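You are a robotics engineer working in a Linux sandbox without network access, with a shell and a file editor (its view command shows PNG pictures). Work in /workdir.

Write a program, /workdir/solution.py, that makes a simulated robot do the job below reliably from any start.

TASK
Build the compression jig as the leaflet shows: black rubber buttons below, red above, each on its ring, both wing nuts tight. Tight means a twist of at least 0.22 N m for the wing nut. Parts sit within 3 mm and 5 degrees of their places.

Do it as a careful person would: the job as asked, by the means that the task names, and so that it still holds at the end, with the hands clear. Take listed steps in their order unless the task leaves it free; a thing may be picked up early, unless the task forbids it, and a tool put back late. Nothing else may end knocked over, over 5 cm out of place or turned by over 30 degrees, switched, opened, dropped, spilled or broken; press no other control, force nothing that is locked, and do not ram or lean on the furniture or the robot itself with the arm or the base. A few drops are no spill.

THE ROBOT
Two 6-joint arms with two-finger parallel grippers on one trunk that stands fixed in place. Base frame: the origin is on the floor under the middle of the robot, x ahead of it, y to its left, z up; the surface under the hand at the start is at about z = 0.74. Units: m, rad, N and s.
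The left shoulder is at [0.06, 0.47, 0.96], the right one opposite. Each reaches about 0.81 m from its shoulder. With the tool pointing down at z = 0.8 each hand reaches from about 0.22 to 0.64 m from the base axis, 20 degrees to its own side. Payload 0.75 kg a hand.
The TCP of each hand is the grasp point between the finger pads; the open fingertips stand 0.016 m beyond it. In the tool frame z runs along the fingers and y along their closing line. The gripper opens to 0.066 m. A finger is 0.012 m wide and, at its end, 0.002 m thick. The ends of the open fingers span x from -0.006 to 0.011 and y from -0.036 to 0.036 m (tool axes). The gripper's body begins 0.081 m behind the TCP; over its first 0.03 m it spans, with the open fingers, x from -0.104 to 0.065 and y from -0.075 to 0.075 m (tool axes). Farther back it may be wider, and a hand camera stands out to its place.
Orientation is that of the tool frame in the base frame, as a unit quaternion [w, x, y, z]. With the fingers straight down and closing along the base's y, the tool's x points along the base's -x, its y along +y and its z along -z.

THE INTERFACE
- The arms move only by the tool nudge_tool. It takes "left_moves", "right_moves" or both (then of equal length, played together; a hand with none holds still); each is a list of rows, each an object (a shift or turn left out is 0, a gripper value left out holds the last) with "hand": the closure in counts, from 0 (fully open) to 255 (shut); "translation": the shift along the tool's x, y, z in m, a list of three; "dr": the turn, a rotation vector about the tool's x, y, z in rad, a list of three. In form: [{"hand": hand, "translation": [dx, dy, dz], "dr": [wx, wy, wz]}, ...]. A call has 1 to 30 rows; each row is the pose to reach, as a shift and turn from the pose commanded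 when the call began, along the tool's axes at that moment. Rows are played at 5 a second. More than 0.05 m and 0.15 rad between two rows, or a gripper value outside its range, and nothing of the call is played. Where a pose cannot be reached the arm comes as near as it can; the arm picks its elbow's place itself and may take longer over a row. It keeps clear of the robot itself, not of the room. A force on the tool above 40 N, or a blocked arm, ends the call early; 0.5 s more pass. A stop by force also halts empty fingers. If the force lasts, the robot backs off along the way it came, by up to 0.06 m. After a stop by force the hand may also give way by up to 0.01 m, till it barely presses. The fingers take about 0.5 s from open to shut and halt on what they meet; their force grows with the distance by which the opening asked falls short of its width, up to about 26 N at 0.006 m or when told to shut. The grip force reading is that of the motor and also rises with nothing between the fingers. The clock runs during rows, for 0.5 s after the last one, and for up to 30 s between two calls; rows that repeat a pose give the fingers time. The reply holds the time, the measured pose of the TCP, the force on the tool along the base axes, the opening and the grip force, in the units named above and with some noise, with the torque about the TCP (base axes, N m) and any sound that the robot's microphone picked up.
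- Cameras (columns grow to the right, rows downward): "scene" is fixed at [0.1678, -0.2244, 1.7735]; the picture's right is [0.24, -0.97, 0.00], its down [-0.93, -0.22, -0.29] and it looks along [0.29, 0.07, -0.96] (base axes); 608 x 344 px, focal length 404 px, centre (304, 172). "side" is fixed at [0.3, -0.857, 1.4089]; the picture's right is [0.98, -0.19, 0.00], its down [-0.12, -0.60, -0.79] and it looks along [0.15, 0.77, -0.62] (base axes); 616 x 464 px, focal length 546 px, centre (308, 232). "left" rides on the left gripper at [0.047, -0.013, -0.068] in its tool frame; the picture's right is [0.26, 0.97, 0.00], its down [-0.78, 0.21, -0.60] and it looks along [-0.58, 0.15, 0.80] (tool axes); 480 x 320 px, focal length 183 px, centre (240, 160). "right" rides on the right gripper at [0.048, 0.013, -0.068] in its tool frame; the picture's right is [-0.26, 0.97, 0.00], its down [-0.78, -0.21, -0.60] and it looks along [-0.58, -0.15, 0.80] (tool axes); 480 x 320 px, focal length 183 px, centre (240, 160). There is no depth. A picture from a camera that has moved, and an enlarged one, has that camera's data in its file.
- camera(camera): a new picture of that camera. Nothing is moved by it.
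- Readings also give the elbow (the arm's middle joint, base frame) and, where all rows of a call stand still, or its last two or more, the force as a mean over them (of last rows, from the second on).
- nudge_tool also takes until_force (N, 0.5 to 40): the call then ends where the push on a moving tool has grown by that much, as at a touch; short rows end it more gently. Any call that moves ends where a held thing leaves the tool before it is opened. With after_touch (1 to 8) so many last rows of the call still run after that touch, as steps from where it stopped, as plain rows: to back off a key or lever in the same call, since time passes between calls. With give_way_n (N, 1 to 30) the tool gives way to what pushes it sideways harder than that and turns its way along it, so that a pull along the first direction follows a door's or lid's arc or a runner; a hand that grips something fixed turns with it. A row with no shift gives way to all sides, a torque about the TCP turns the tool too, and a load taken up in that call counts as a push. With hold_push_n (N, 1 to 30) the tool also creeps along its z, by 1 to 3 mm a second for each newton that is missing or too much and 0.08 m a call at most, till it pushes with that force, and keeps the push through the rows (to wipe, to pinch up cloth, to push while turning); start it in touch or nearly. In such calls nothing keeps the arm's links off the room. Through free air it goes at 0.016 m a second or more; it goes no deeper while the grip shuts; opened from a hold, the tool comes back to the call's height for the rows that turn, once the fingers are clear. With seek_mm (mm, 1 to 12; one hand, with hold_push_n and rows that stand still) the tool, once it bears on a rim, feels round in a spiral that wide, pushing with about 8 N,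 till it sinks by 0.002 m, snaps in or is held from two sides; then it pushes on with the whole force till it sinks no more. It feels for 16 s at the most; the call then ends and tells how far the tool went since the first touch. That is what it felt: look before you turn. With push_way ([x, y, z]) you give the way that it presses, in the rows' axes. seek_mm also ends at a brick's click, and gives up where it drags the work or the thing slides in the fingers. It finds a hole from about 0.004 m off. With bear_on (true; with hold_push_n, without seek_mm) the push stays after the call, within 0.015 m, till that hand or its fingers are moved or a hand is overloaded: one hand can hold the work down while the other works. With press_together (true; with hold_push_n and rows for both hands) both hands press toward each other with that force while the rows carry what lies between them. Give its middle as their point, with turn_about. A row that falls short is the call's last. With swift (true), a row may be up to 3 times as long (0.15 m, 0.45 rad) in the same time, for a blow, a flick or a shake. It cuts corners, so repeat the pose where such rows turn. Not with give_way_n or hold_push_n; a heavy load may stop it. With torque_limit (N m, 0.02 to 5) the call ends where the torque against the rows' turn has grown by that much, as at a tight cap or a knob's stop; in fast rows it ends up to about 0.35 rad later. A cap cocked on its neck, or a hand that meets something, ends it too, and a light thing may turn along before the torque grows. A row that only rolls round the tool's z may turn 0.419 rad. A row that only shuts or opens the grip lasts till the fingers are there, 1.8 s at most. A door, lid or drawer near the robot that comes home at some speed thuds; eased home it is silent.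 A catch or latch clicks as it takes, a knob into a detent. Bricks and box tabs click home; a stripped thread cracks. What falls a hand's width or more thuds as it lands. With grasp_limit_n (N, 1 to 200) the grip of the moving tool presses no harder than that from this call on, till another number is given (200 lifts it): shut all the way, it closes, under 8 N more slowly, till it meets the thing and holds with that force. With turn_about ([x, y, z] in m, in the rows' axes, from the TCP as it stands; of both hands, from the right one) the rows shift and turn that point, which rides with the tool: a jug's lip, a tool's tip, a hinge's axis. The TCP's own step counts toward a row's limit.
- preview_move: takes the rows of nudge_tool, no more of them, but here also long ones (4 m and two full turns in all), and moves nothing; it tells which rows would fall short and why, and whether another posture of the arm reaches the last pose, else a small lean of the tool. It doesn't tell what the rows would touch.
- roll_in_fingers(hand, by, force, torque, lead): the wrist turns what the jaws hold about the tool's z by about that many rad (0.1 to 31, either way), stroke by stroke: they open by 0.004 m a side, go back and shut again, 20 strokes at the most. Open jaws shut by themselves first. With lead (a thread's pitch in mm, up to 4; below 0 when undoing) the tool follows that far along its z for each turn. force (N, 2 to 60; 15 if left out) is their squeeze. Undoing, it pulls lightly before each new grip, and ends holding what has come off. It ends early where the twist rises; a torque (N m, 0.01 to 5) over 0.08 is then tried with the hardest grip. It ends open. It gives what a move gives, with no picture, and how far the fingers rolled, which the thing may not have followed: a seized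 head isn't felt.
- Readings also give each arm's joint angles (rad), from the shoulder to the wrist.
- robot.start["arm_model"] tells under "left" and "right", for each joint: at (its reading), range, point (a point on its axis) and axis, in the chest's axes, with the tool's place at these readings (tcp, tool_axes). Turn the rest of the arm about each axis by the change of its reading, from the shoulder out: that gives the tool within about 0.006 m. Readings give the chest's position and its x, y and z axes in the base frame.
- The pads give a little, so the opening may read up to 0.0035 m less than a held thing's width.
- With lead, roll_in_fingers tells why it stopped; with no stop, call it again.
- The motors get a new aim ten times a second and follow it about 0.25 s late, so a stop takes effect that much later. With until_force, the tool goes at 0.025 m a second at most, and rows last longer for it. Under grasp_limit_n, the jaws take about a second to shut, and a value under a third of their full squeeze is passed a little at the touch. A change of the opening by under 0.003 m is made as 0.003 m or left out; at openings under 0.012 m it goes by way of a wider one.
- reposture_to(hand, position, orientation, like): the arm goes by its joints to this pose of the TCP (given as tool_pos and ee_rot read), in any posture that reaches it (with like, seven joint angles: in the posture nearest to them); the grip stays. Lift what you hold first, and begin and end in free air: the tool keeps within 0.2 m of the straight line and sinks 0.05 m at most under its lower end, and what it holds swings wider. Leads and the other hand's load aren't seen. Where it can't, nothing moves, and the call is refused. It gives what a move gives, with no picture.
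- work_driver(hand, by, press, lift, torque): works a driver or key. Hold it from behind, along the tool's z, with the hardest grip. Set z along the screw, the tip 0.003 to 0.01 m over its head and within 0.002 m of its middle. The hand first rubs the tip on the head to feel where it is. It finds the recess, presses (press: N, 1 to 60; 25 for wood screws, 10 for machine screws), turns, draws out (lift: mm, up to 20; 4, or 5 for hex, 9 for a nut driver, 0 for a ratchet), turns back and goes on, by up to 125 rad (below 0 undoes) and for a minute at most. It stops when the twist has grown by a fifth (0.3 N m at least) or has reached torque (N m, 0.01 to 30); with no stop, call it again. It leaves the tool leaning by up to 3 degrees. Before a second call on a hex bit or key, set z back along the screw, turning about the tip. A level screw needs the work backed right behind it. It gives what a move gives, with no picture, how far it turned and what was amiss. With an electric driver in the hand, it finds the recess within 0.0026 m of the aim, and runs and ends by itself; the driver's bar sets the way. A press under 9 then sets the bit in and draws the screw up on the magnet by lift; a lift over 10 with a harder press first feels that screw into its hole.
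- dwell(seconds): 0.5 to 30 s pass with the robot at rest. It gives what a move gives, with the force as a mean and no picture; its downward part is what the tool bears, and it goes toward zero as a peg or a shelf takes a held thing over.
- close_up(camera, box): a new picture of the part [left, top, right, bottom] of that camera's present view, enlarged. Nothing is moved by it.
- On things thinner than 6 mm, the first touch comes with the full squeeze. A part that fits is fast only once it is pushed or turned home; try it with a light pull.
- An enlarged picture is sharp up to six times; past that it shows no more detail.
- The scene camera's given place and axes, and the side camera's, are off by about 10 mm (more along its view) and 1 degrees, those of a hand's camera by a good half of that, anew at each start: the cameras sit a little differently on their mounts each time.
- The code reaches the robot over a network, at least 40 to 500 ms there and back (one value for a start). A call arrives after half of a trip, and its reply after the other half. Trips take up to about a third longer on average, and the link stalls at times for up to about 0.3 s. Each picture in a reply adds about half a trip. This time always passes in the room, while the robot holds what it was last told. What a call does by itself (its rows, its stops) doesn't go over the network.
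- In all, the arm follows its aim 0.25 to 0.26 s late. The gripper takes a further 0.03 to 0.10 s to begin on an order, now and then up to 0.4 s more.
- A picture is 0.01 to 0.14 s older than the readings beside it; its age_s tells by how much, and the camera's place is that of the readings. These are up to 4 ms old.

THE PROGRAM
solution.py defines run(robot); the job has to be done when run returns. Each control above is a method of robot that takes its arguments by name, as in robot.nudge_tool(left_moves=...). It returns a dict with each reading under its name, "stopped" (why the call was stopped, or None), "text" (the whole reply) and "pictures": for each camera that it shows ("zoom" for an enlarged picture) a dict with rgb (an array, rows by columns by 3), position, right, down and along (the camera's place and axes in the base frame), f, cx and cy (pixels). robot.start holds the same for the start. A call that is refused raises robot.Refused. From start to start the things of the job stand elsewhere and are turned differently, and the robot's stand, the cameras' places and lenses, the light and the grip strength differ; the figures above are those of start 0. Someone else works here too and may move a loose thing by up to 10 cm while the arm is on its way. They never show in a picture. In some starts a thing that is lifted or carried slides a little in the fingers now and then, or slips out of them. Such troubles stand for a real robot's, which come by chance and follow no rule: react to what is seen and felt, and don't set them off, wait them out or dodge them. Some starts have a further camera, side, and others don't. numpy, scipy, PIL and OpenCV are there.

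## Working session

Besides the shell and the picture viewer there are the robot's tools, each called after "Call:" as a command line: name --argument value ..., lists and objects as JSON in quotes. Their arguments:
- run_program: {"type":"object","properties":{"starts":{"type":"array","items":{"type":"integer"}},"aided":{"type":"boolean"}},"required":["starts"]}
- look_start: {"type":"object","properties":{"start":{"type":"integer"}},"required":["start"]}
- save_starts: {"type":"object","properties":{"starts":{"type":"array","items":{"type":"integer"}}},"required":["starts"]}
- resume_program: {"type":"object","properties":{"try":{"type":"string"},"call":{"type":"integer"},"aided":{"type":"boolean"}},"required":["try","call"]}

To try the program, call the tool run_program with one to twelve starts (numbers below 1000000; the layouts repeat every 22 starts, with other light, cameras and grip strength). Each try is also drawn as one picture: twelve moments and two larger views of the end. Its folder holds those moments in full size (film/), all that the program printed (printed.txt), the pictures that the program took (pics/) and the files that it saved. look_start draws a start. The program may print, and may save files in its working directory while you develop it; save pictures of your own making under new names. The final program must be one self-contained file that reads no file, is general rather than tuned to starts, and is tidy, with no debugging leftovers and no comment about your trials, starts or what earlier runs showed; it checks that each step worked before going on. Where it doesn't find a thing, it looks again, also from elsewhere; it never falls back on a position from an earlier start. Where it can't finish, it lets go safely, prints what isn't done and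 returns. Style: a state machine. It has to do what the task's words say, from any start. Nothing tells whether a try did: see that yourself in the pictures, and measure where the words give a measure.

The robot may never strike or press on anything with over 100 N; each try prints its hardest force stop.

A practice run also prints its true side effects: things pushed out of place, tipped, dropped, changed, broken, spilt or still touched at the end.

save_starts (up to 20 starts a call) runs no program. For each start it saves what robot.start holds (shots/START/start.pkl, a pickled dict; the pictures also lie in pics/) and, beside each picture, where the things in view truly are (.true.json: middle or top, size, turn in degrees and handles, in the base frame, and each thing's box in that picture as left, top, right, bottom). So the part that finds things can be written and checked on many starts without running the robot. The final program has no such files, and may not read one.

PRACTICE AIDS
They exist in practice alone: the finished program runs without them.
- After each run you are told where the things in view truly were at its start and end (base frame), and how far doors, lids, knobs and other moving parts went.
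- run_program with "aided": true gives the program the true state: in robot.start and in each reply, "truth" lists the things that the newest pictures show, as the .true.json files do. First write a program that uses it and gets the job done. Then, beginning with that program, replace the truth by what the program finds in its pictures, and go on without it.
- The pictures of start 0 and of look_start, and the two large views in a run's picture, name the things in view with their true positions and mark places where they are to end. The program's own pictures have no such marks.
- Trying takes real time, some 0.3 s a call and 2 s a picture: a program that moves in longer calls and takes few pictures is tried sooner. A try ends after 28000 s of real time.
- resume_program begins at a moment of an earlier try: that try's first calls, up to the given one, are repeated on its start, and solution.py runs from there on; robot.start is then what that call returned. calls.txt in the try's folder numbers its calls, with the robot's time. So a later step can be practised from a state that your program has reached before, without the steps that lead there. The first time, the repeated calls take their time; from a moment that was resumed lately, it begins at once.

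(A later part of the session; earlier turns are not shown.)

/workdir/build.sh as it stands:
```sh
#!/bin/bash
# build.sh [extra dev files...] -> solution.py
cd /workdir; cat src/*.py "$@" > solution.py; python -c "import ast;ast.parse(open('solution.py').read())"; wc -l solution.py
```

```bash
cd /workdir; cat src/60_plan.py
```

```text
# ---------------------------------------------------------------- planning how to hold and move a part

HOVER = 45 * MM
LEAN_STEP = 5 * DEG
LEANS = np.arange(-11, 8) * LEAN_STEP
REGRASP_COST, SCOOP_COST = 3.0, 8.0


def finger_points(opening):
    """Points on the lower parts of both fingers, in the tool's frame."""
    return np.array([(x, side * (opening / MM / 2 + y), 15.05 - back)
                     for back in (0, 3, 7, 12, 18, 26, 36, 48, 62)
                     for x in np.linspace(-1.6 - 0.363 * back, 8.4 + 0.191 * back, 3)
                     for y in (0.44 + 0.1 * back, 2 + 0.462 * back) for side in (1, -1)]) * MM


def body_points(side):
    """Points on the gripper's body, its camera and the wrist, in the tool's frame."""
    across = np.linspace(-75, 75, 11)
    body = [(x, y, -81) for x in np.linspace(-104, 65, 12) for y in across]
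    rear = [(x, y, z) for x, z in ((-118, -111), (-118, -140), (65, -111)) for y in across]
    lens = NOMINAL_MOUNT[side][:3, 3] + np.array([4.5, 0, -6]) * MM
    camera = lens + 12 * MM * np.vstack([UP, unit(headings(60)[..., 0] + UP), headings(90)[..., 0]])
    return np.vstack([np.array(body + rear) * MM, camera, circle(-0.2 * UP, 0.045, 1)[::2, :3]])


class Grip:
    """A way to hold a kind of part (lengths in mm, angles in degrees).

    The fingers close along the part's direction `closing`, or across its axis if that is None, level but for `bank`.
    Their tips go `sink` below the part's point `at`, or up to `give` less where something is in the way.
    They must not point along `shun`, where they would reach across the rest of the part.
    The part may be let go up to `tip` degrees off a pose of rest, and then drops into it.
    A grip that `rights` its part takes it lying on its side, and puts it down nearly upright.
    A ring that is held `aside` is taken by its wall, with the corner of one leaning finger in its hole.
    The fingers may shut by up to `slack` more than the part's width.
    """

    def __init__(self, width, force, sink, give, tip, closing=None, reference=2, at=(0, 0, 0), shun=(0, 0, 0), slant=8,
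                 play=4.5, gap=0.8, press=0.0, middle=3.4, corner=4.5, aside=0.0, slack=5.5, bank=0,
                 two_faced=True, seats=True, rights=False, cost=0.0):
        self.width, self.opening = width * MM, min(width + 2 * play, 62) * MM
        self.sink, self.give, self.gap, self.at = sink * MM, give * MM, gap * MM, np.array(at) * MM
        self.force, self.tip, self.slant, self.shun = force, tip * DEG, slant * DEG, np.array(shun, float)
        self.closing, self.reference, self.middle, self.corner = closing, reference, middle * MM, corner * MM
        self.bank = spin(0, bank * DEG)
        self.period, self.seats, self.rights, self.cost = PI if two_faced else 2 * PI, seats, rights, cost
        self.fingers, self.press, self.aside, self.slack = finger_points(self.opening), press * MM, aside * MM, slack * MM

    def angle(self, held):
        """How far the part is pitched in the fingers; held is its pose in the tool's frame."""
        return wrap(np.arctan2(held[..., 0, self.reference], -held[..., 2, self.reference]), self.period)

    def settled(self, held):
        """The pose in the tool's frame to which the shutting fingers bring a part."""
        if self.closing is None:
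            now, then = held[:3, 2], unit(held[:3, 2] * [1, 0, 1])
        else:
            now = unit(held[:3, :3] @ self.closing)
            then = np.array([0, np.sign(now[1]), 0])
        turned = rot_exp(np.cross(now, then)) @ held[:3, :3]
        return pose(carry(held, self.at) * [1, 0, 1] + [0, self.aside, 0] - turned @ self.at, turned)

    def candidates(self, poses, leans):
        """Tool poses for a part at each of these poses, and the number of the pose that each is for."""
        if self.closing is None:
            axes = poses[:, :3, 2]
            downhill = np.where(lean_of(poses) > self.slant / 2, np.arctan2(axes[:, 1], axes[:, 0]), 0)
            yaws = downhill[:, None] + np.arange(24) * 15 * DEG
            fitting = abs(spin(2, yaws)[..., 1] @ axes[:, :, None])[..., 0] < np.sin(self.slant)
        else:
            axes = poses[:, :3, :3] @ self.closing
            yaws = np.arctan2(axes[:, 1], axes[:, 0])[:, None] + [PI / 2, -PI / 2]
            fitting = np.repeat(abs(axes[:, 2:]) < np.sin(self.slant), 2, axis=1)
        leans = leans[abs(leans) > 27 * DEG] if self.aside else leans
        which = np.repeat(np.nonzero(fitting)[0], len(leans))
        leans, yaws = (grid.ravel() for grid in np.meshgrid(leans, yaws[fitting]))
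        R = spin(2, yaws) @ self.bank @ spin(1, leans) @ DOWN
        along = self.middle - self.corner * np.clip(np.sin(leans) / 0.45, -1, 1)
        contact = np.stack(np.broadcast_arrays(along, self.aside, FINGERTIP[2]), -1)
        corner_drop = 5 * MM * abs(np.sin(leans)) + (along - FINGERTIP[0]) * np.sin(leans)
        places = carry(poses[which], self.at[None])[:, 0] - (R @ contact[..., None])[..., 0]
        allowed = (poses[which, :3, :3] @ self.shun * R[..., 2]).sum(1) < 0.2
        return pose(places + UP * (corner_drop - self.sink)[:, None], R)[allowed], which[allowed]

    def rightings(self, shape):
        """For each pitch in the fingers: its angle, the cost, and the tool's pose relative to the upright part.

        The part is tilted, just enough for the hand to clear the board, and drops upright when it is let go.
        """
        helds = inv(self.candidates(pose(R=LYING[None]), LEANS)[0]) @ pose(R=LYING)
        tilts = np.arange(0, 36, 3) * DEG
        parts = pose(R=rot_exp((tilts[:, None, None] * headings(10)[..., 0]).reshape(-1, 3)))
        floor = shape.corners[:, 2].min()
        parts[:, 2, 3] = floor - carry(parts, shape.corners)[..., 2].min(1)
        body, found = np.vstack([body_points("left"), body_points("right")]), []
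        for held in helds:
            tools = parts @ inv(held)
            room, drop = (carry(tools, points)[..., 2].min(1) - floor for points in (body, self.fingers))
            cost = (lean_of(parts) / (20 * DEG)) ** 2 + np.maximum(4 - room / (4 * MM), 0) + np.maximum(2 - drop / MM, 0)
            if cost.min() < 5:
                found.append((self.angle(held), cost.min(), tools[cost.argmin()]))
        return map(np.array, zip(*found))

    def rate(self, arm, tools, relief, lift):
        """The cost of each tool pose, infinite if it is out of reach or blocked, and the poses raised clear."""
        cost, tools = np.full(len(tools), np.inf), tools.copy()
        q, high = arm.chain.inverse(tools), arm.chain.inverse(shifted(tools, UP * lift))
        good = arm.reaches(q, 0.08) & arm.reaches(high, 0.04) & (abs(q[:, 5] - high[:, 5]) < 1)
        q, fingers = q[good], carry(tools[good], self.fingers)
        rise = np.maximum(self.gap - relief.clearance(fingers), 0)
        crowded = np.clip(self.gap - rise - relief.clearance(fingers, coarse=True), 0, 5 * MM)
        room = rise + relief.clearance(carry(tools[good], body_points(arm.side)), coarse=True)
        bend = np.minimum(q[:, 2], high[good, 2]) - ELBOW_BEND
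        cost[good] = np.where(
            (rise <= self.give) & (room > 4 * MM),
            self.cost + (lean_of(tools[good]) / (30 * DEG)) ** 2 + rise / min(self.give, 3 * MM) * (self.sink != 0)
            + crowded / (8 * MM)
            + np.maximum(1.5 - room / (12 * MM), 0) + 2.5 * np.maximum(0.55 - bend, 0)
            + 0.3 * q[:, 3] ** 2 + 0.04 * q[:, 5] ** 2 + 2 * np.maximum(abs(q[:, 5]) - 2.5, 0)
            + 15 * np.maximum(q[:, 1] - JOINT_HIGH[1] + 0.12, 0), np.inf)
        tools[good, 2, 3] += rise
        return cost, tools


BUTTON_GRIP = Grip(29, 14, sink=5.3, give=4.3, tip=50)
GRIPS = {
    "black": [BUTTON_GRIP], "red": [BUTTON_GRIP],
    "spacer": [Grip(22, 18, sink=3.8, give=4.5, tip=50, play=4),
               *[Grip(7.6, 18, sink=-1.6, give=1.6, tip=30, play=2.5, gap=0, press=1.5, aside=7.6 * s, seats=False, cost=8.0)
                 for s in (1, -1)]],
    "washer": [Grip(23, 18, sink=2.2, give=1.8, tip=15, play=4)],
    "plate": [Grip(50, 200, sink=6.5, give=4, tip=0, closing=(0, 1, 0), two_faced=False)],
    "nut": [Grip(16, 15, sink=2, give=1.5, tip=10, closing=(0, 1, 0), at=(0, 0, -5), middle=0.8, play=6,
                 two_faced=False),
            Grip(40, 6, sink=8.5, give=5, tip=5, closing=(1, 0, 0), at=(0, 0, 2), slant=22, gap=-0.5, press=3,
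                 two_faced=False, seats=False, rights=True, cost=4.0),
            *[Grip(11.5, 15, sink=6, give=5, tip=5, closing=(0.82, 0, -0.57 * s), at=(15 * s, 0, 3),
                   shun=(0.57 * s, 0, 0.82), slant=23, play=3.5, press=1.7, corner=2.5,
                   two_faced=False, seats=False, rights=True)
              for s in (1, -1)],
            Grip(11, 15, sink=1.5, give=2, tip=20, closing=(0, 0, 1), reference=0, at=(0, 0, -5), slant=15, play=4,
                 two_faced=False, seats=False, cost=1.0)]}
TABLE_SIZE = 2, max(map(len, GRIPS.values())), round(2 * PI / LEAN_STEP)
STUD_GRIP = Grip(8, 200, sink=0, give=45, tip=0, play=9, gap=9, corner=0)


def scoops(thing):
    """Grips of last resort for a small part: they straddle it just as it lies, and squeeze it till it stays."""
    body, grips = thing.shape.solids[0].corners / MM, []
    middle = body.mean(0)
    height = ((body - middle) @ thing.pose[2, :3]).max()
    for way in headings(5, 180)[..., 0] @ thing.pose[:3, :3]:
        spread = (thing.shape.corners / MM - middle) @ way
        askew = np.arccos(min(max(abs(way[2]), abs(way[1]) if thing.kind == "nut" else norm(way[:2])), 1))
        grips += [Grip(np.ptp(spread), 14, sink, give=sink + height - 1.5, tip=0, closing=way, gap=0.4, press=1, bank=bank,
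                       at=middle + way * (spread.max() + spread.min()) / 2, slack=np.ptp(spread) - 1.5,
                       seats=False, cost=(askew / (25 * DEG)) ** 2 + (5 - sink) / 2 + abs(bank) / 20)
                  for sink, bank in ((5, 0), (2, 0), (-1, 0), (3, -13), (3, 13))]
    return grips


def hover(tool):
    """The pose from which a hand sees the part that it is to take in this pose."""
    ahead = tool[:3, 2] * [1, 1, 0]
    return shifted(tool, HOVER * (UP - ahead * norm(ahead)))


class Holds:
    """All the workable ways for the arms to hold a part at some poses; arrays with one entry for each way."""

    def __init__(self, arms, kind, poses, relief, lift=HOVER, seating=False, righting=False, more_grips=()):
        columns = []
        for number, grip in enumerate([*GRIPS[kind], *more_grips]):
            if seating and not grip.seats:
                continue
            if grip in GRIPS["nut"][1:]:
                usable = np.flatnonzero(poses[:, 2, 2] < 0.9)
                tools, which = grip.candidates(poses[usable], LEANS)
                which = usable[which]
            else:
                tools, which = grip.candidates(poses, np.zeros(1) if seating and kind == "nut" else LEANS)
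            angles = grip.angle(np.swapaxes(tools[:, :3, :3], 1, 2) @ poses[which, :3, :3])
            ways = [(tools, which, angles, 0.0)]
            if righting and grip.rights:
                upright = np.flatnonzero(poses[:, 2, 2] > 0.9)
                for angle, cost, tool in zip(*grip.rightings(SHAPES[kind])):
                    ways.append((poses[upright] @ tool, upright, np.full(len(upright), angle),
                                 cost - 0.8 * (lean_of(tool) / (30 * DEG)) ** 2))
            for tools, which, angles, extra in ways:
                for index, arm in enumerate(arms):
                    cost, raised = grip.rate(arm, tools, relief, lift)
                    rows = (cost + extra, raised, which, angles, np.full(len(cost), index), np.full(len(cost), number))
                    columns.append([row[np.isfinite(cost)] for row in rows])
        self.cost, self.tools, self.which, self.angle, self.arm, self.grip = map(np.concatenate, zip(*columns))
        self.key = self.arm, self.grip, np.round(self.angle / LEAN_STEP).astype(int)

    def table(self, extra=0.0):
        """The least cost for each arm, grip and pitch in the fingers."""
        least = np.full(TABLE_SIZE, np.inf)
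        np.minimum.at(least, self.key, self.cost + extra)
        return least


def tipping_cost(angle, grip):
    return np.where(abs(angle) < grip.tip + 0.6 * LEAN_STEP, (angle / (25 * DEG)) ** 2, np.inf)


class Route:
    """How to get one kind of part to a goal: at once, or by way of rests on the board where it is gripped anew.

    With no goal, any rest will do.
    """

    def __init__(self, arms, bench, kind, goal, chance, keep_out=(), ignore=()):
        self.arms, self.bench, self.kind, self.goal, self.chance = arms, bench, kind, goal, chance
        self.grips, relief = GRIPS[kind], bench.relief(without=ignore if len(ignore) == 1 else ())
        self.poses = self.rest_poses(Relief(bench.furniture() + [bench.base] + bench.loose + list(keep_out)))
        self.rests = Holds(arms, kind, self.poses, relief, righting=True)
        self.to_go = np.full(TABLE_SIZE, np.inf)
        self.value = 2.0 * (lean_of(self.poses) > 1)
        if goal is None:
            self.to_go = self.by_rest()
            return
        goals = goal[None] @ pose(R=headings(15, 180) if kind == "nut" else np.eye(3)[None])
        lift = HOVER if kind in BUTTONS else BASE_TOP + (STUD_TOP + 25) * MM - goal[2, 3]
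        self.ends = Holds(arms, kind, goals, relief, lift, seating=True)
        self.to_go = self.ends.table()
        for _ in range(3):
            self.value = np.full(len(self.poses), np.inf)
            np.minimum.at(self.value, self.rests.which, self.rests.cost + self.to_go[self.rests.key])
            self.to_go = np.minimum(self.to_go, self.by_rest())

    def rest_poses(self, relief):
        """Poses of rest on free spots all over the board."""
        room = cv2.distanceTransform((abs(relief.fine - BOARD_TOP) < MM).astype(np.uint8), cv2.DIST_L2, 5) * MM
        free = np.argwhere(room[::4, ::4] > min(SHAPES[self.kind].radius + 14 * MM, 70 * MM)) * 4
        spots = list(free[self.chance.integers(len(free), size=1)]) if len(free) else []
        apart = np.full(len(free), np.inf)
        while 0 < len(spots) < 30:
            apart = np.minimum(apart, norm(free - spots[-1], axis=1))
            spots.append(free[apart.argmax()])
        turns = {"nut": [*headings(30), *headings(30) @ LYING], "plate": headings(30, 180)}
        poses = np.array([laid(self.kind, R, spot * MM + Relief.CORNER, BOARD_TOP)
                          for spot in spots for R in turns.get(self.kind, [np.eye(3)])]).reshape(-1, 4, 4)
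        if self.kind == "plate":
            rim = BOARD_RIM.outline(UP, 40 * MM)[:, [1, 0, 2]] * [0.09, 0.03, 0] / [*BOARD_HALF[::-1], 1]
            poses = poses[(abs(relief.under(carry(poses, rim), coarse=True) - BOARD_TOP) < MM).all(1)]
        return poses

    def by_rest(self):
        """The cost to go for a part in the hand that is first put down."""
        table = self.rests.table(REGRASP_COST + self.value[self.rests.which])
        for number, grip in enumerate(self.grips):
            table[:, number] = np.min([np.roll(table[:, number], k, -1) + tipping_cost(k * LEAN_STEP, grip)
                                       for k in range(-10, 11)], axis=0)
        return table

    def turning_cost(self, holds):
        """Prefers holds that leave each hand turned much as it is."""
        now = np.array([arm.tool for arm in self.arms])[holds.arm]
        return 0.04 * norm(now[:, :3, :3] - holds.tools[:, :3, :3], axis=(1, 2))

    def pick(self, thing, failed=(), ready=None):
        """The cost, arm, grip and tool pose of the best way to pick a thing up.

        Ways that failed are avoided, and those near the pose of an arm that stands ready are preferred.
        """
        relief, last_resorts = self.bench.relief(without=[thing]), [] if self.kind == "plate" else scoops(thing)
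        holds = Holds(self.arms, self.kind, thing.pose[None], relief, more_grips=last_resorts)
        failed = [tool for tool in failed if norm(thing.place - tool[:3, 3]) < 0.04]
        may_fall = self.kind == "nut" and relief.under(thing.corners).min() < BOARD_TOP - MM
        cost = holds.cost + self.turning_cost(holds)
        proper = holds.grip < len(self.grips)
        cost[proper] += self.to_go[tuple(key[proper] for key in holds.key)] + 4 * len(failed) + 12 * may_fall
        cost[~proper] += SCOOP_COST + REGRASP_COST + self.value.min(initial=50)
        if ready:
            near = norm(holds.tools[:, :3, :3] - ready.tool[:3, :3], axis=(1, 2)) < 0.5
            cost -= 0.7 * near * (holds.arm == self.arms.index(ready))
        for tool in failed:
            cost += 1.5 * (norm(holds.tools - tool, axis=(1, 2)) < 0.5)
        if not np.isfinite(cost).any():
            return np.inf, None, None, None
        best = cost.argmin()
        return cost[best], self.arms[holds.arm[best]], (self.grips + last_resorts)[holds.grip[best]], holds.tools[best]

    def put(self, arm, grip, held, seating):
        """The tool pose in which to let go of a held part, and its pose of rest, or None if that is the goal."""
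        if grip not in self.grips:
            return self.put_as_held(arm, grip, held)
        choices = []
        for holds in [self.rests] + ([self.ends] if seating and self.goal is not None else []):
            off = wrap(holds.angle - grip.angle(held), grip.period)
            if holds is self.rests:
                cost = (holds.cost + REGRASP_COST + self.value[holds.which].clip(None, 50)
                        + np.minimum(tipping_cost(off, grip), 20 + abs(off) / DEG))
            else:
                cost = holds.cost + np.where(abs(off) < 9 * DEG, (off / (4 * DEG)) ** 2, np.inf)
            cost[(holds.arm != self.arms.index(arm)) | (holds.grip != self.grips.index(grip))] = np.inf
            if np.isfinite(cost).any():
                best = (cost + self.turning_cost(holds)).argmin()
                rest = self.poses[holds.which[best]] if holds is self.rests else None
                choices.append((cost[best], len(choices), holds.tools[best], rest))
        return min(choices)[2:] if choices else self.put_as_held(arm, grip, held)

    def put_as_held(self, arm, grip, held):
        """The tool pose and the part's pose for putting it on a free spot, tilted just as it is."""
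        parts = np.array([laid(self.kind, R, spot, BOARD_TOP) for spot in np.unique(self.poses[:, :2, 3], axis=0)
                          for R in headings(15) @ (arm.tool @ held)[:3, :3]]).reshape(-1, 4, 4)
        cost, tools = grip.rate(arm, parts @ inv(held), self.bench.relief(), HOVER)
        if self.kind == "plate" or not np.isfinite(cost).any():
            raise Setback(f"there is nowhere to put the {self.kind} as it is held")
        best = (cost + 20 * abs(norm(parts[:, :2, 3] - arm.chain.shoulder[:2], axis=1) - 0.47)).argmin()
        return tools[best], parts[best]


# ---------------------------------------------------------------- planning where to slide the base

def state_of(base):
    return np.array([base[0, 3], base[1, 3], yaw_of(base)])


def base_at(states):
    return pose(np.concatenate([states[..., :2], np.full_like(states[..., :1], BASE_TOP)], -1), spin(2, states[..., 2]))


def direction(angle):
    return np.stack([np.cos(angle), np.sin(angle)], -1)


def dragged(states, ends, shifts, trail):
    """States (x, y, yaw) of the base after one stud (end 1 or -1) is drawn straight; it follows like a trailer."""
    ahead = states[..., 2] + PI * (ends < 0)
    hitch = states[..., :2] + STUD_X * MM * direction(ahead) + shifts
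    off = wrap(ahead - np.arctan2(shifts[..., 1], shifts[..., 0]))
    turn = 2 * np.arctan(np.tan(off / 2) * np.exp(-norm(shifts, axis=-1) / trail)) - off
    return np.concatenate([hitch - STUD_X * MM * direction(ahead + turn), (states[..., 2] + turn)[..., None]], -1)


class Site:
    """Judges places for the base by the arms' reach, and plans drags that bring it to a good one."""

    TRAILS = (0.15, 0.11, 0.22)

    def __init__(self, arms, bench):
        self.bench, self.start = bench, state_of(bench.base.pose)
        self.shoulders = np.array([arm.chain.shoulder[:2] for arm in arms])
        self.nut_shoulder, self.plate_shoulder = self.nearest("peg"), self.nearest("risers")
        self.fixed = np.array([(*carry(t.pose, [x * MM, 0, 0])[:2], radius * MM) for t in bench.fixtures
                               for x, radius in {"risers": [(x, 29) for x in range(-66, 67, 22)],
                                                 "peg": [(0, 13)]}.get(t.kind, ())]).reshape(-1, 3)
        self.movable = [thing for thing in bench.loose if thing.kind not in STANDS]
        self.discs = np.array([(*t.place[:2], t.shape.radius) for t in self.movable]).reshape(-1, 3)

    def nearest(self, kind):
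        places = [t.place[:2] for t in self.bench.fixtures if t.kind == kind] or [self.start[:2]]
        return self.shoulders[norm(self.shoulders - np.mean(places, 0), axis=1).argmin()]

    def overhang(self, states):
        local = carry(inv(self.bench.board.pose), base_at(states)[..., :3, 3])
        return (abs(local[..., :2]) - BOARD_HALF).max(-1)

    def shortfall(self, states):
        """By how much (m) the base is too far for turning the nuts or lowering the plates, or too near an edge."""
        axis = direction(states[..., 2])
        studs = [states[..., :2] + axis * x * MM for x in STUDS]
        wrists = [states[..., :2] + axis * lean for lean in (-0.05, 0.05)]
        return np.max([*[norm(stud - self.nut_shoulder, axis=-1) - 0.578 for stud in studs],
                       *[BEAM_FRONT + 0.075 - stud[..., 0] for stud in studs],
                       np.minimum(*[norm(wrist - self.plate_shoulder, axis=-1) for wrist in wrists]) - 0.585,
                       self.overhang(states) + 0.03], axis=0)

    @staticmethod
    def gaps(states, discs):
        """Distances from the base's slab to discs (x, y, radius)."""
        offsets, axis = discs[:, :2] - states[..., None, :2], direction(states[..., None, 2])
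        along, across = (offsets * axis).sum(-1), offsets[..., 0] * axis[..., 1] - offsets[..., 1] * axis[..., 0]
        return np.hypot(np.maximum(abs(along) - 0.095, 0), np.maximum(abs(across) - 0.035, 0)) - discs[:, 2]

    def sweep(self, ends, shifts, trail):
        """States along plans of drags: plan, drag, moment."""
        states, moments = np.tile(self.start, (len(ends), 1)), []
        for k in range(ends.shape[1]):
            moments.append(dragged(states[:, None], ends[:, k, None],
                                   shifts[:, k, None] * np.linspace(0, 1, 7)[:, None], trail))
            states = moments[-1][:, -1]
        return np.stack(moments, 1)

    def cost(self, ends, shifts):
        swept = np.stack([self.sweep(ends, shifts, trail) for trail in self.TRAILS], 3)
        wanted = np.minimum(self.gaps(self.start, self.fixed) - 2 * MM, 12 * MM)
        scrape = np.maximum(wanted - self.gaps(swept, self.fixed).min((1, 2, 3)), 0).sum(-1)
        in_the_way = (self.gaps(swept, self.discs).min((1, 2, 3)) < 8 * MM).sum(-1)
        edge = np.maximum(self.overhang(swept).max((1, 2, 3)) - max(self.overhang(self.start) + 3 * MM, -0.025), 0)
        states = swept[:, :, [0, -1], 0]
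        ahead = direction(states[..., 2]) * ends[..., None, None]
        hitches = states[..., :2] + ahead * STUD_X * MM
        reach = norm(hitches[..., None, :] - self.shoulders, axis=-1).max(2).min(-1)
        pushing = np.maximum(-(ahead[:, :, 0] * unit(shifts)).sum(-1) - 0.2, 0)
        return (150 * np.maximum(self.shortfall(states[:, -1, -1]) + 10 * MM, 0) + 600 * (scrape + edge)
                + 1.2 * in_the_way + (1 + 4 * norm(shifts, axis=-1) + 6 * pushing
                                      + 8 * np.maximum(reach - 0.58, 0) + 100 * np.maximum(reach - 0.66, 0)).sum(1))

    def plans(self, chance):
        """Plans of one to three drags, the best first: ends, shifts and the states that the base goes through."""
        found = []
        for count in (1, 2, 3):
            ends, shifts = chance.choice([-1, 1], (900, count)), chance.normal(0, 0.08, (900, count, 2))
            for scatter in (0.04, 0.025, 0.015, 0.01, 0.005, 0.003):
                best = np.repeat(self.cost(ends, shifts).argsort()[:25], 16)
                noise = chance.normal(0, scatter, (len(best), count, 2))
                noise[::16] = 0
                ends, shifts = ends[best], shifts[best] + noise
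            cost = self.cost(ends, shifts)
            found += [(cost[k], ends[k], shifts[k]) for k in cost.argsort()[:40:10]]
        return [(ends, shifts, np.vstack([self.sweep(ends[None], shifts[None], t).reshape(-1, 3) for t in self.TRAILS]))
                for _, ends, shifts in sorted(found, key=lambda plan: plan[0])]

    def in_the_way(self, states):
        return [t for t, gap in zip(self.movable, self.gaps(states, self.discs).min(0)) if gap < 8 * MM]

    def stud_hold(self, arms, end, shift):
        """The arm and tool pose with which a stud can be gripped and drawn all the way, or None."""
        first = base_at(self.start) @ pose([end * STUD_X * MM, 0, 0])
        tools, totals = STUD_GRIP.candidates(first[None], LEANS)[0], []
        reliefs = []
        for share in (0, 0.5, 1):
            base = Thing("base", base_at(dragged(self.start, end, share * shift, self.TRAILS[0])))
            stack = [Thing(seat.kind, base.pose @ seat.pose) for seat in self.bench.built]
            reliefs.append((share, Relief(self.bench.furniture() + self.bench.loose + [base] + stack)))
        for arm in arms:
            raised = STUD_GRIP.rate(arm, tools, reliefs[0][1], 75 * MM)[1]
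            cost = sum(STUD_GRIP.rate(arm, shifted(raised, np.r_[share * shift, 0]), relief, 75 * MM)[0]
                       for share, relief in reliefs)
            rolls = [arm.chain.inverse(shifted(raised, np.r_[share * shift, 0]))[:, 5] for share in (0, 1)]
            cost += 1.5 * abs(raised[:, :2, 0] @ unit(shift)) + np.where(abs(rolls[0] - rolls[1]) < 2, 0, np.inf)
            totals.append((cost.min(), len(totals), arm, raised[cost.argmin()]))
        return min(totals)[2:] if np.isfinite(min(totals)[0]) else None
```

```bash
cd /workdir; ./build.sh; awk 'length>120{c++} length>130{d++} END{print c,d}' solution.py; python -m pyflakes solution.py 2>&1 | head; python - <<'E'
import ast,re
s=open('solution.py').read()
t=ast.parse(s)
names=set()
for n in ast.walk(t):
    if isinstance(n,(ast.FunctionDef,ast.ClassDef)): names.add(n.name)
    if isinstance(n,ast.Name) and isinstance(n.ctx,ast.Store) and n.id.isupper(): names.add(n.id)
    if isinstance(n,ast.Attribute) and isinstance(n.ctx,ast.Store): names.add(n.attr)
    if isinstance(n,(ast.Import,ast.ImportFrom)):
        for a in n.names: names.add(a.asname or a.name)
print([n for n in sorted(names) if len(re.findall(r'\b'+re.escape(n)+r'\b',s))<2])
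E
```

```text
2355 solution.py
16 
python3.13: No module named pyflakes
[]
```

```bash
cd /workdir; grep -h "take spacer" runs/03*/trace.txt runs/02[6-9]*/trace.txt | awk '{print $7}' | cut -c1-5 | sort | uniq -c; cat src/50_survey.py
```

```text
     90 0
      3 1
      1 scoop


# ---------------------------------------------------------------- finding things

LYING, PROPPED = spin(0, PI / 2), spin(0, 124 * DEG)
FLAT_SPREAD = [6 * MM, 6 * MM, 2 * MM, DEG, DEG, 0.3]
LOOSE_SPREAD = [6 * MM, 6 * MM, 2.5 * MM, 0.25, 0.25, 0.3]
RIM_SPREAD = [4 * MM, 4 * MM, 0.1 * MM, 1e-3, 1e-3, 0.01]

# The least and the most of log(red / green) and log(green / blue) on the parts.
GREY_HUES = (-0.2, -0.25), (0.2, 0.22)
HUES = {"spacer": ((-0.05, 0.37), (0.35, 1.5)), "red": ((0.45, -0.1), (2, 0.5))}


def headings(step, full=360):
    return spin(2, np.arange(0, full, step) * DEG)


def resting_poses(kind, place, ground):
    """The ways in which a part may lie at this place: flat, on its side, or leaning on a step nearby."""
    if kind in ("base", "plate"):
        return [laid(kind, R, place, ground.under(place)) for R in headings(3, 180)]
    if kind == "nut":
        lying = headings(15) @ LYING
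        level = [*headings(15, 180), *lying, *headings(15) @ PROPPED,
                 *lying @ spin(2, 17 * DEG), *lying @ spin(2, -17 * DEG)]
        leaning = lying
    elif kind == "washer":
        level = leaning = [np.eye(3)]
    else:
        level, leaning = [np.eye(3), *headings(15, 180) @ LYING], [np.eye(3)]
    ways = headings(15)[..., 0]
    near, around = ground.under(place + 4 * MM * ways), ground.under(place + 15 * MM * ways)
    heights = {near.min(), near.max()} | ({BOARD_TOP + PEG_HEIGHT} if kind == "washer" else set())
    poses = [laid(kind, R, place, height) for height in heights for R in level]
    if 5 * MM < np.ptp(around):
        if kind == "nut":
            poses += [laid(kind, R @ spin(2, roll * DEG), place, around.min()) for R in lying for roll in (-75, -48, 48, 75)]
            poses += [laid(kind, R @ spin(1, dip * DEG) @ spin(0, tilt * DEG), place, around.min() + 4 * MM)
                      for R in headings(20) for dip, tilt in ((30, 0), (150, 0), (150, 40), (150, -40))]
        downhill = unit((around < around.max() - 5 * MM) @ ways)
        for tilt in (20, 33, 46):
            for swing in (0,) if kind == "nut" else (-30, -15, 0, 15, 30):
                turn = rot_exp(np.cross(UP, spin(2, swing * DEG) @ downhill) * tilt * DEG)
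                poses += [laid(kind, turn @ R, place, around.min()) for R in leaning]
    return poses


def discolouring(view, kind, T, others):
    """By how much a fit is marked down as the picture lacks the part's colour at this pose."""
    corners = SHAPES[kind].solids[0].corners
    points = carry(T, np.vstack([corners.mean(0) + share * (corners - corners.mean(0)) for share in (0.55, 0.8)]))
    pixels = view.pixels(points)
    pixels = pixels[view.inside(pixels) & ~view.hidden(points, others)]
    if not len(pixels):
        return 0.0
    hues = -np.diff(sample(view.log, pixels))
    low, high = HUES.get(kind, GREY_HUES)
    return 0.35 * max(1 - 2 * np.mean(((low < hues) & (hues < high)).all(1)), 0)


def locate(view, kind, place, reach, ground, others=(), reaches=(8, 5, 3, 2)):
    """The merit and the best fit of a part that rests within reach of a place; the fit is None if there is none."""
    fits, room = [(0, 0, None)], [3, 5, 5 if kind == "nut" else 3]
    for _, T in sorted(view.search(SHAPES[kind], resting_poses(kind, place, ground), reach, others),
                       key=lambda entry: discolouring(view, kind, entry[1], others) - entry[0]):
        stance, corners = np.searchsorted([3 * DEG, 60 * DEG], lean_of(T)), Thing(kind, T).corners
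        if room[stance] and np.quantile(ground.under(corners) - corners[:, 2], 0.85) < 6 * MM:
            room[stance] -= 1
            fit = Fit([(view, SHAPES[kind], others)], T, LOOSE_SPREAD if stance else FLAT_SPREAD, reaches=reaches)
            fits.append((fit.trust + 0.04 * (not stance) - discolouring(view, kind, fit.pose, others), len(fits), fit))
    return max(fits)[::2]


def ring_mean(mask, inner, outer):
    """The mean of a mask between two distances (cells) from each cell."""
    distance = np.hypot(*np.mgrid[-outer:outer + 1, -outer:outer + 1])
    kernel = ((distance >= inner) & (distance <= outer)).astype(np.float32)
    return cv2.filter2D(mask.astype(np.float32), -1, kernel / kernel.sum())


class Overview:
    """Several views joined into a map of the board's surroundings, with colours relative to its wood."""

    HALF = np.array([380, 620])

    def __init__(self, views, board):
        self.views, self.board = views, board
        x, y = np.mgrid[-self.HALF[0]:self.HALF[0], -self.HALF[1]:self.HALF[1]] * MM
        self.points = carry(board, np.stack([x, y, np.full(x.shape, 6 * MM)], -1))
        self.outside = np.maximum(abs(x) - BOARD_HALF[0], abs(y) - BOARD_HALF[1])
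        self.source, best = np.full(x.shape, -1), np.zeros(x.shape)
        colours = np.zeros(self.points.shape, np.float32)
        for number, view in enumerate(views):
            pixels = view.pixels(self.points)
            worth = np.minimum(np.minimum(pixels, view.size - pixels).min(-1), 150) / view.pixel_size(board[:3, 3]) ** 2
            worth[self.shadows(view, view.blockers)] = 0
            wood = (worth > 0) & (self.outside < 0)
            if wood.sum() > 5000:
                seen, better = sample(view.log, pixels), worth > best
                colours[better] = seen[better] - np.median(seen[wood][::7], axis=0)
                self.source[better], best[better] = number, worth[better]
        red, yellow, light = colours[..., 0] - colours[..., 1], colours[..., 1] - colours[..., 2], colours.mean(-1)
        grey = (abs(red + 0.04) < 0.16) & (yellow > -0.36)
        dark, steel = grey & (light < -0.5), grey & (yellow < -0.08) & (light > -0.55)
        self.pale = grey & (light > -0.3) & (self.source >= 0)
        holes = np.minimum(3 * (ring_mean(light, 7, 10) - ring_mean(light, 0, 3)), 0.9) - ring_mean(steel, 14, 18)
        self.masks = {"base": steel, "plate": steel, "nut": steel, "washer": dark, "black": dark,
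                      "red": red > 0.3, "spacer": (yellow > 0.1) & (red < 0.25)}
        self.holes = holes * (ring_mean(light, 6, 9).clip(None, 0) > -0.2)
        self.table = self.table_top(np.dstack([red, yellow]))

    def table_top(self, hues):
        """The cells over the table: those hemmed in by the hue that is found round the board."""
        hue = np.median(hues[(self.outside > 5 * MM) & (self.outside < 25 * MM)], axis=0)
        top = (norm(hues - hue, axis=-1) < 0.22) | (self.outside < 25 * MM)
        top = cv2.morphologyEx(top.astype(np.uint8), cv2.MORPH_CLOSE, np.ones((7, 7), np.uint8))
        outline = max(cv2.findContours(top, cv2.RETR_EXTERNAL, cv2.CHAIN_APPROX_SIMPLE)[0], key=cv2.contourArea)
        return cv2.drawContours(np.zeros_like(top), [outline], 0, 1, -1) > 0

    def shadows(self, view, things):
        """The cells that these (shape, pose) cover in a view."""
        covered = np.zeros(self.source.shape, np.uint8)
        for shape, T in things:
            for solid in shape.solids:
                feet = np.array([view.hit(pixel, self.points[0, 0, 2]) for pixel in view.pixels(carry(T, solid.corners))])
                cells = np.clip(carry(inv(self.board), feet)[:, :2] / MM + self.HALF, -5000, 5000)
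                cv2.fillConvexPoly(covered, cv2.convexHull(cells[:, ::-1].astype(np.int32)), 1)
        return cv2.dilate(covered, np.ones((5, 5), np.uint8)) > 0

    def likeness(self, kind, known):
        """How much each cell looks like the middle of such a part, leaving out the things already known."""
        free = self.table.copy()
        for number, view in enumerate(self.views):
            free &= ~(self.shadows(view, known) & (self.source == number))
        mask = self.masks[kind] & free
        if kind in ("base", "plate"):
            return ring_mean(mask, 0, 45) * (self.outside < 30 * MM)
        if kind == "washer":
            return ring_mean(mask, 6, 10) - ring_mean(mask, 0, 3) - 2 * ring_mean(mask, 15, 19)
        if kind == "nut":
            return 1.5 * ring_mean(mask, 0, 15) - 2 * ring_mean(mask, 26, 32)
        if kind == "spacer":
            return np.maximum(ring_mean(mask, 0, 10) - ring_mean(mask, 15, 19), self.holes * free)
        return ring_mean(mask, 0, 11) - ring_mean(mask, 20, 24)

    def clutter(self, kind, known):
        """A coarse map of the places beside the board where something other than the known things looks like a part."""
        alike = (self.likeness(kind, [(thing.shape, thing.pose) for thing in known]) > 0.1) & (self.outside > 12 * MM)
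        return cv2.dilate(alike.astype(np.uint8), np.ones((13, 13), np.uint8))[::4, ::4] > 0

    def find(self, kind, count, known, ground, decoys=(), clutter=None):
        """The count likeliest parts of a kind; known holds the things that they cannot be."""
        others = [(thing.shape, thing.pose) for thing in known]
        likeness, shape, found = self.likeness(kind, others), SHAPES[kind], []
        likeness *= np.interp(self.outside, [20 * MM, 120 * MM], [1, 0.5])
        doubts = np.zeros(likeness.shape) if clutter is None else np.kron(clutter, np.ones((4, 4)))
        likeness *= 1 - 0.6 * doubts
        large = shape.radius > 50 * MM
        for _ in range(count + 3 + min(3 * len(decoys), 9)):
            cell = np.unravel_index(likeness.argmax(), likeness.shape)
            like, view = likeness[cell], self.views[self.source[cell]]
            if like < 0.1:
                break
            cv2.circle(likeness, (int(cell[1]), int(cell[0])), 40 if large else 20, 0, -1)
            pixel = view.pixels(self.points[cell])
            ray = np.array([view.hit(pixel, level) for level in np.arange(0.82, TABLE, -2 * MM)])
            place = ray[np.argmax(ray[:, 2] - ground.under(ray) < 7 * MM)]
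            merit, fit = locate(view, kind, place, 60 * MM if large else 7 * MM, ground, others,
                                reaches=(6, 4, 3, 2) if large else (3, 2, 2))
            if fit and fit.trust > 0.4:
                doubt = 2 * doubts[cell] + sum(norm(fit.pose[:2, 3] - decoy[:2]) < 15 * MM for decoy in decoys)
                found.append((merit + 0.6 * like - 0.3 * doubt, Thing(kind, fit.pose)))
        chosen = []
        for _, thing in sorted(found, key=lambda entry: -entry[0]):
            if all(norm(thing.place - other.place) > (45 if large else 12) * MM for other in chosen):
                chosen.append(thing)
        return chosen[:count]

    def leaflet(self):
        """The leaflet's stand, known by the lower edge of the large pale sheet behind the board."""
        sheet = self.pale & (self.outside > 4 * MM)
        sheet[:self.HALF[0]] = False
        sheet = cv2.morphologyEx(sheet.astype(np.uint8), cv2.MORPH_OPEN, np.ones((5, 5), np.uint8))
        sheet = cv2.morphologyEx(sheet, cv2.MORPH_CLOSE, np.ones((9, 9), np.uint8))
        outlines = cv2.findContours(sheet, cv2.RETR_EXTERNAL, cv2.CHAIN_APPROX_NONE)[0]
        for outline in sorted(outlines, key=cv2.contourArea, reverse=True)[:3]:
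            corners = cv2.approxPolyDP(cv2.convexHull(outline), 6, True)[:, 0, ::-1]
            sides = [(a, b) for a, b in zip(corners, np.roll(corners, 1, 0))
                     if abs(b[1] - a[1]) > 300 and max(a[0], b[0]) < 2 * self.HALF[0] - 10]
            if sides:
                ends = []
                for cell in map(tuple, min(sides, key=lambda side: side[0][0] + side[1][0])):
                    view = self.views[self.source[cell]]
                    ends.append(view.hit(view.pixels(self.points[cell]), TABLE))
                along = ends[1] - ends[0]
                return Thing("leaflet", pose(np.mean(ends, 0), spin(2, -np.arctan(along[0] / along[1]))))
        return Thing("leaflet", self.board @ pose([BOARD_HALF[0] + 20 * MM, 0, TABLE - BOARD_TOP]))


class Bench:
    """What is known of the things on the table, and the fixed camera that surveys them."""

    def __init__(self, robot):
        self.robot = robot
        self.camera = self.board = self.slab = self.base = None
        self.fixtures, self.loose, self.decoys, self.clutter = [], [], [], {}
        self.seats, self.built = leaflet_seats(), []

    def jig(self):
        """The parts that are on the base already."""
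        return [Thing(seat.kind, self.base.pose @ seat.pose) for seat in self.built]

    def furniture(self):
        return [self.slab, Thing("beam", pose()), *self.fixtures]

    def relief(self, without=()):
        return Relief([t for t in self.furniture() + [self.base] + self.jig() + self.loose if t not in without])

    def ground(self):
        """The surfaces that a loose part may rest on, apart from the washers' pegs."""
        return self.relief(without=self.loose + [thing for thing in self.fixtures if thing.kind == "peg"])

    def blockers(self, without=None):
        return [(t.shape, t.pose) for t in [self.base] + self.jig() + self.loose if t is not without]

    def open_seats(self):
        return [seat for seat in self.seats if seat not in self.built]

    def missing(self, kind):
        return sum(seat.kind == kind for seat in self.open_seats())

    def photograph(self):
        """The fixed camera's whole picture and enlargements that cover the board, which is found at first use."""
        wide = self.robot.camera(camera="scene")["pictures"]["scene"]
        first = self.board is None
        if first:
            camera = pose(wide["position"], proper(np.array([wide["right"], wide["down"], wide["along"]]).T))
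            view = View(wide, camera)
            guesses = [pose([0.5, 0, BOARD_TOP], R) for R in spin(2, np.arange(-20, 21, 2) * DEG)]
            board = Fit([(view, BOARD_RIM, ())], view.search(BOARD_RIM, guesses, 0.25)[0][1], [0.03] * 6).pose
        else:
            camera, board = self.camera, self.board.pose
        views = [View(wide, camera)]
        for middle in carry(inv(camera) @ board, [(x, y, 0) for x in (-0.11, 0.11) for y in (-0.3, 0, 0.3)]):
            tile = self.robot.close_up(camera="scene", box=zoom_box(wide, middle, 0.155))
            views.append(View(tile["pictures"]["zoom"], camera))
        if first:
            fit = Fit([(view, BOARD_RIM, ()) for view in views[1:]], board, [0.03] * 6, reaches=(6, 4, 3, 2))
            if fit.support < 0.5:
                raise Setback("the board is not to be seen")
            self.board = Thing("board", pose([*fit.pose[:2, 3], BOARD_TOP], spin(2, yaw_of(fit.pose))))
            self.camera = self.board.pose @ inv(fit.pose) @ camera
            for view in views:
                view.camera = self.camera
        return views

    def survey(self, load, more_views=()):
        """Finds the base and all the parts that are still loose, except the load of a hand."""
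        views = self.photograph() + list(more_views)
        overview, self.slab = Overview(views, self.board.pose), self.board
        first = not self.fixtures
        self.find_base(overview)
        if first:
            self.fixtures.append(overview.leaflet())
        self.loose = []
        for kind in ("plate", "red", "spacer", "washer", "black", "nut"):
            known = self.jig() + self.loose
            if kind in ("plate", "nut"):
                known += [self.base] + [thing for thing in self.fixtures[1:] if kind == "nut"]
            else:
                known = [thing for thing in known if thing.kind != "plate"]
            ground = self.relief(without=self.loose)
            if first and kind in STANDS:
                ground.fine += np.ptp(SHAPES[STANDS[kind]].corners[:, 2])
            count = self.missing(kind) - bool(load and load.kind == kind)
            found = overview.find(kind, count, known, ground, self.decoys, self.clutter.get(kind))
            if first:
                self.clutter[kind] = overview.clutter(kind, known + found)
            if first and kind in STANDS:
                top = BOARD_TOP + np.ptp(SHAPES[STANDS[kind]].corners[:, 2])
                self.fixtures += [Thing(STANDS[kind], pose([*t.place[:2], top], spin(2, yaw_of(t.pose)))) for t in found]
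            self.loose += found

    def find_base(self, overview):
        """Looks for the base where it was, and then all over the board."""
        if self.base:
            stack = [(thing.shape, thing.pose) for thing in self.jig()]
            fit = Fit([(view, self.base.shape, stack) for view in overview.views[1:]], self.base.pose,
                      FLAT_SPREAD, reaches=(4, 3, 2))
            if fit.trust > 0.55:
                self.base.pose = on_board(fit.pose)
                return
        found = overview.find("base", 1, [], Relief([Thing("board", self.board.pose @ pose(R=np.diag([1.3, 1.2, 1])))]))
        if not found:
            raise Setback("the base is not to be seen")
        base = on_board(found[0].pose)
        if self.base and base[:3, 0] @ self.base.pose[:3, 0] < 0:
            base = base @ pose(R=spin(2, PI))
        self.base = Thing("base", base)

    def see_rim(self, view, place, others):
        """Near an edge of the board, shifts its slab to where a hand sees it; returns the edge as a thing that hides."""
        board, self.slab = self.board.pose, self.board
        local = carry(inv(board), place)
        gaps = abs(abs(local[:2]) - BOARD_HALF)
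        if gaps.min() > 30 * MM:
            return []
        outward = np.eye(3)[gaps.argmin()] * np.sign(local)
        rim = board @ pose(np.where(outward, outward * np.r_[BOARD_HALF, 0], local * [1, 1, 0]),
                           spin(2, np.arctan2(outward[1], outward[0])))
        edges = RIM_LINES[int(carry(inv(rim), view.eye)[0] > 0)]
        fit = max((Fit([(view, edges, others)], rim @ pose([shift * MM, 0, 0]), RIM_SPREAD, rim)
                   for shift in (0, -3, 3, -6, 6)), key=lambda fit: fit.trust)
        if fit.trust < 0.4:
            return []
        self.slab = Thing("board", fit.pose @ inv(rim) @ board)
        return [(SHAPES["rim"], fit.pose)]

    def register(self, base):
        """Shifts all that the fixed camera has told, so that the base is where the hands see it."""
        shift = base @ inv(self.base.pose)
        self.camera = shift @ self.camera
        for thing in [self.board, self.base] + self.fixtures + self.loose:
            thing.pose = shift @ thing.pose


def on_board(base):
    """The pose of the base, set exactly level on the board."""
    return pose([base[0, 3], base[1, 3], BASE_TOP], spin(2, yaw_of(base)))
```

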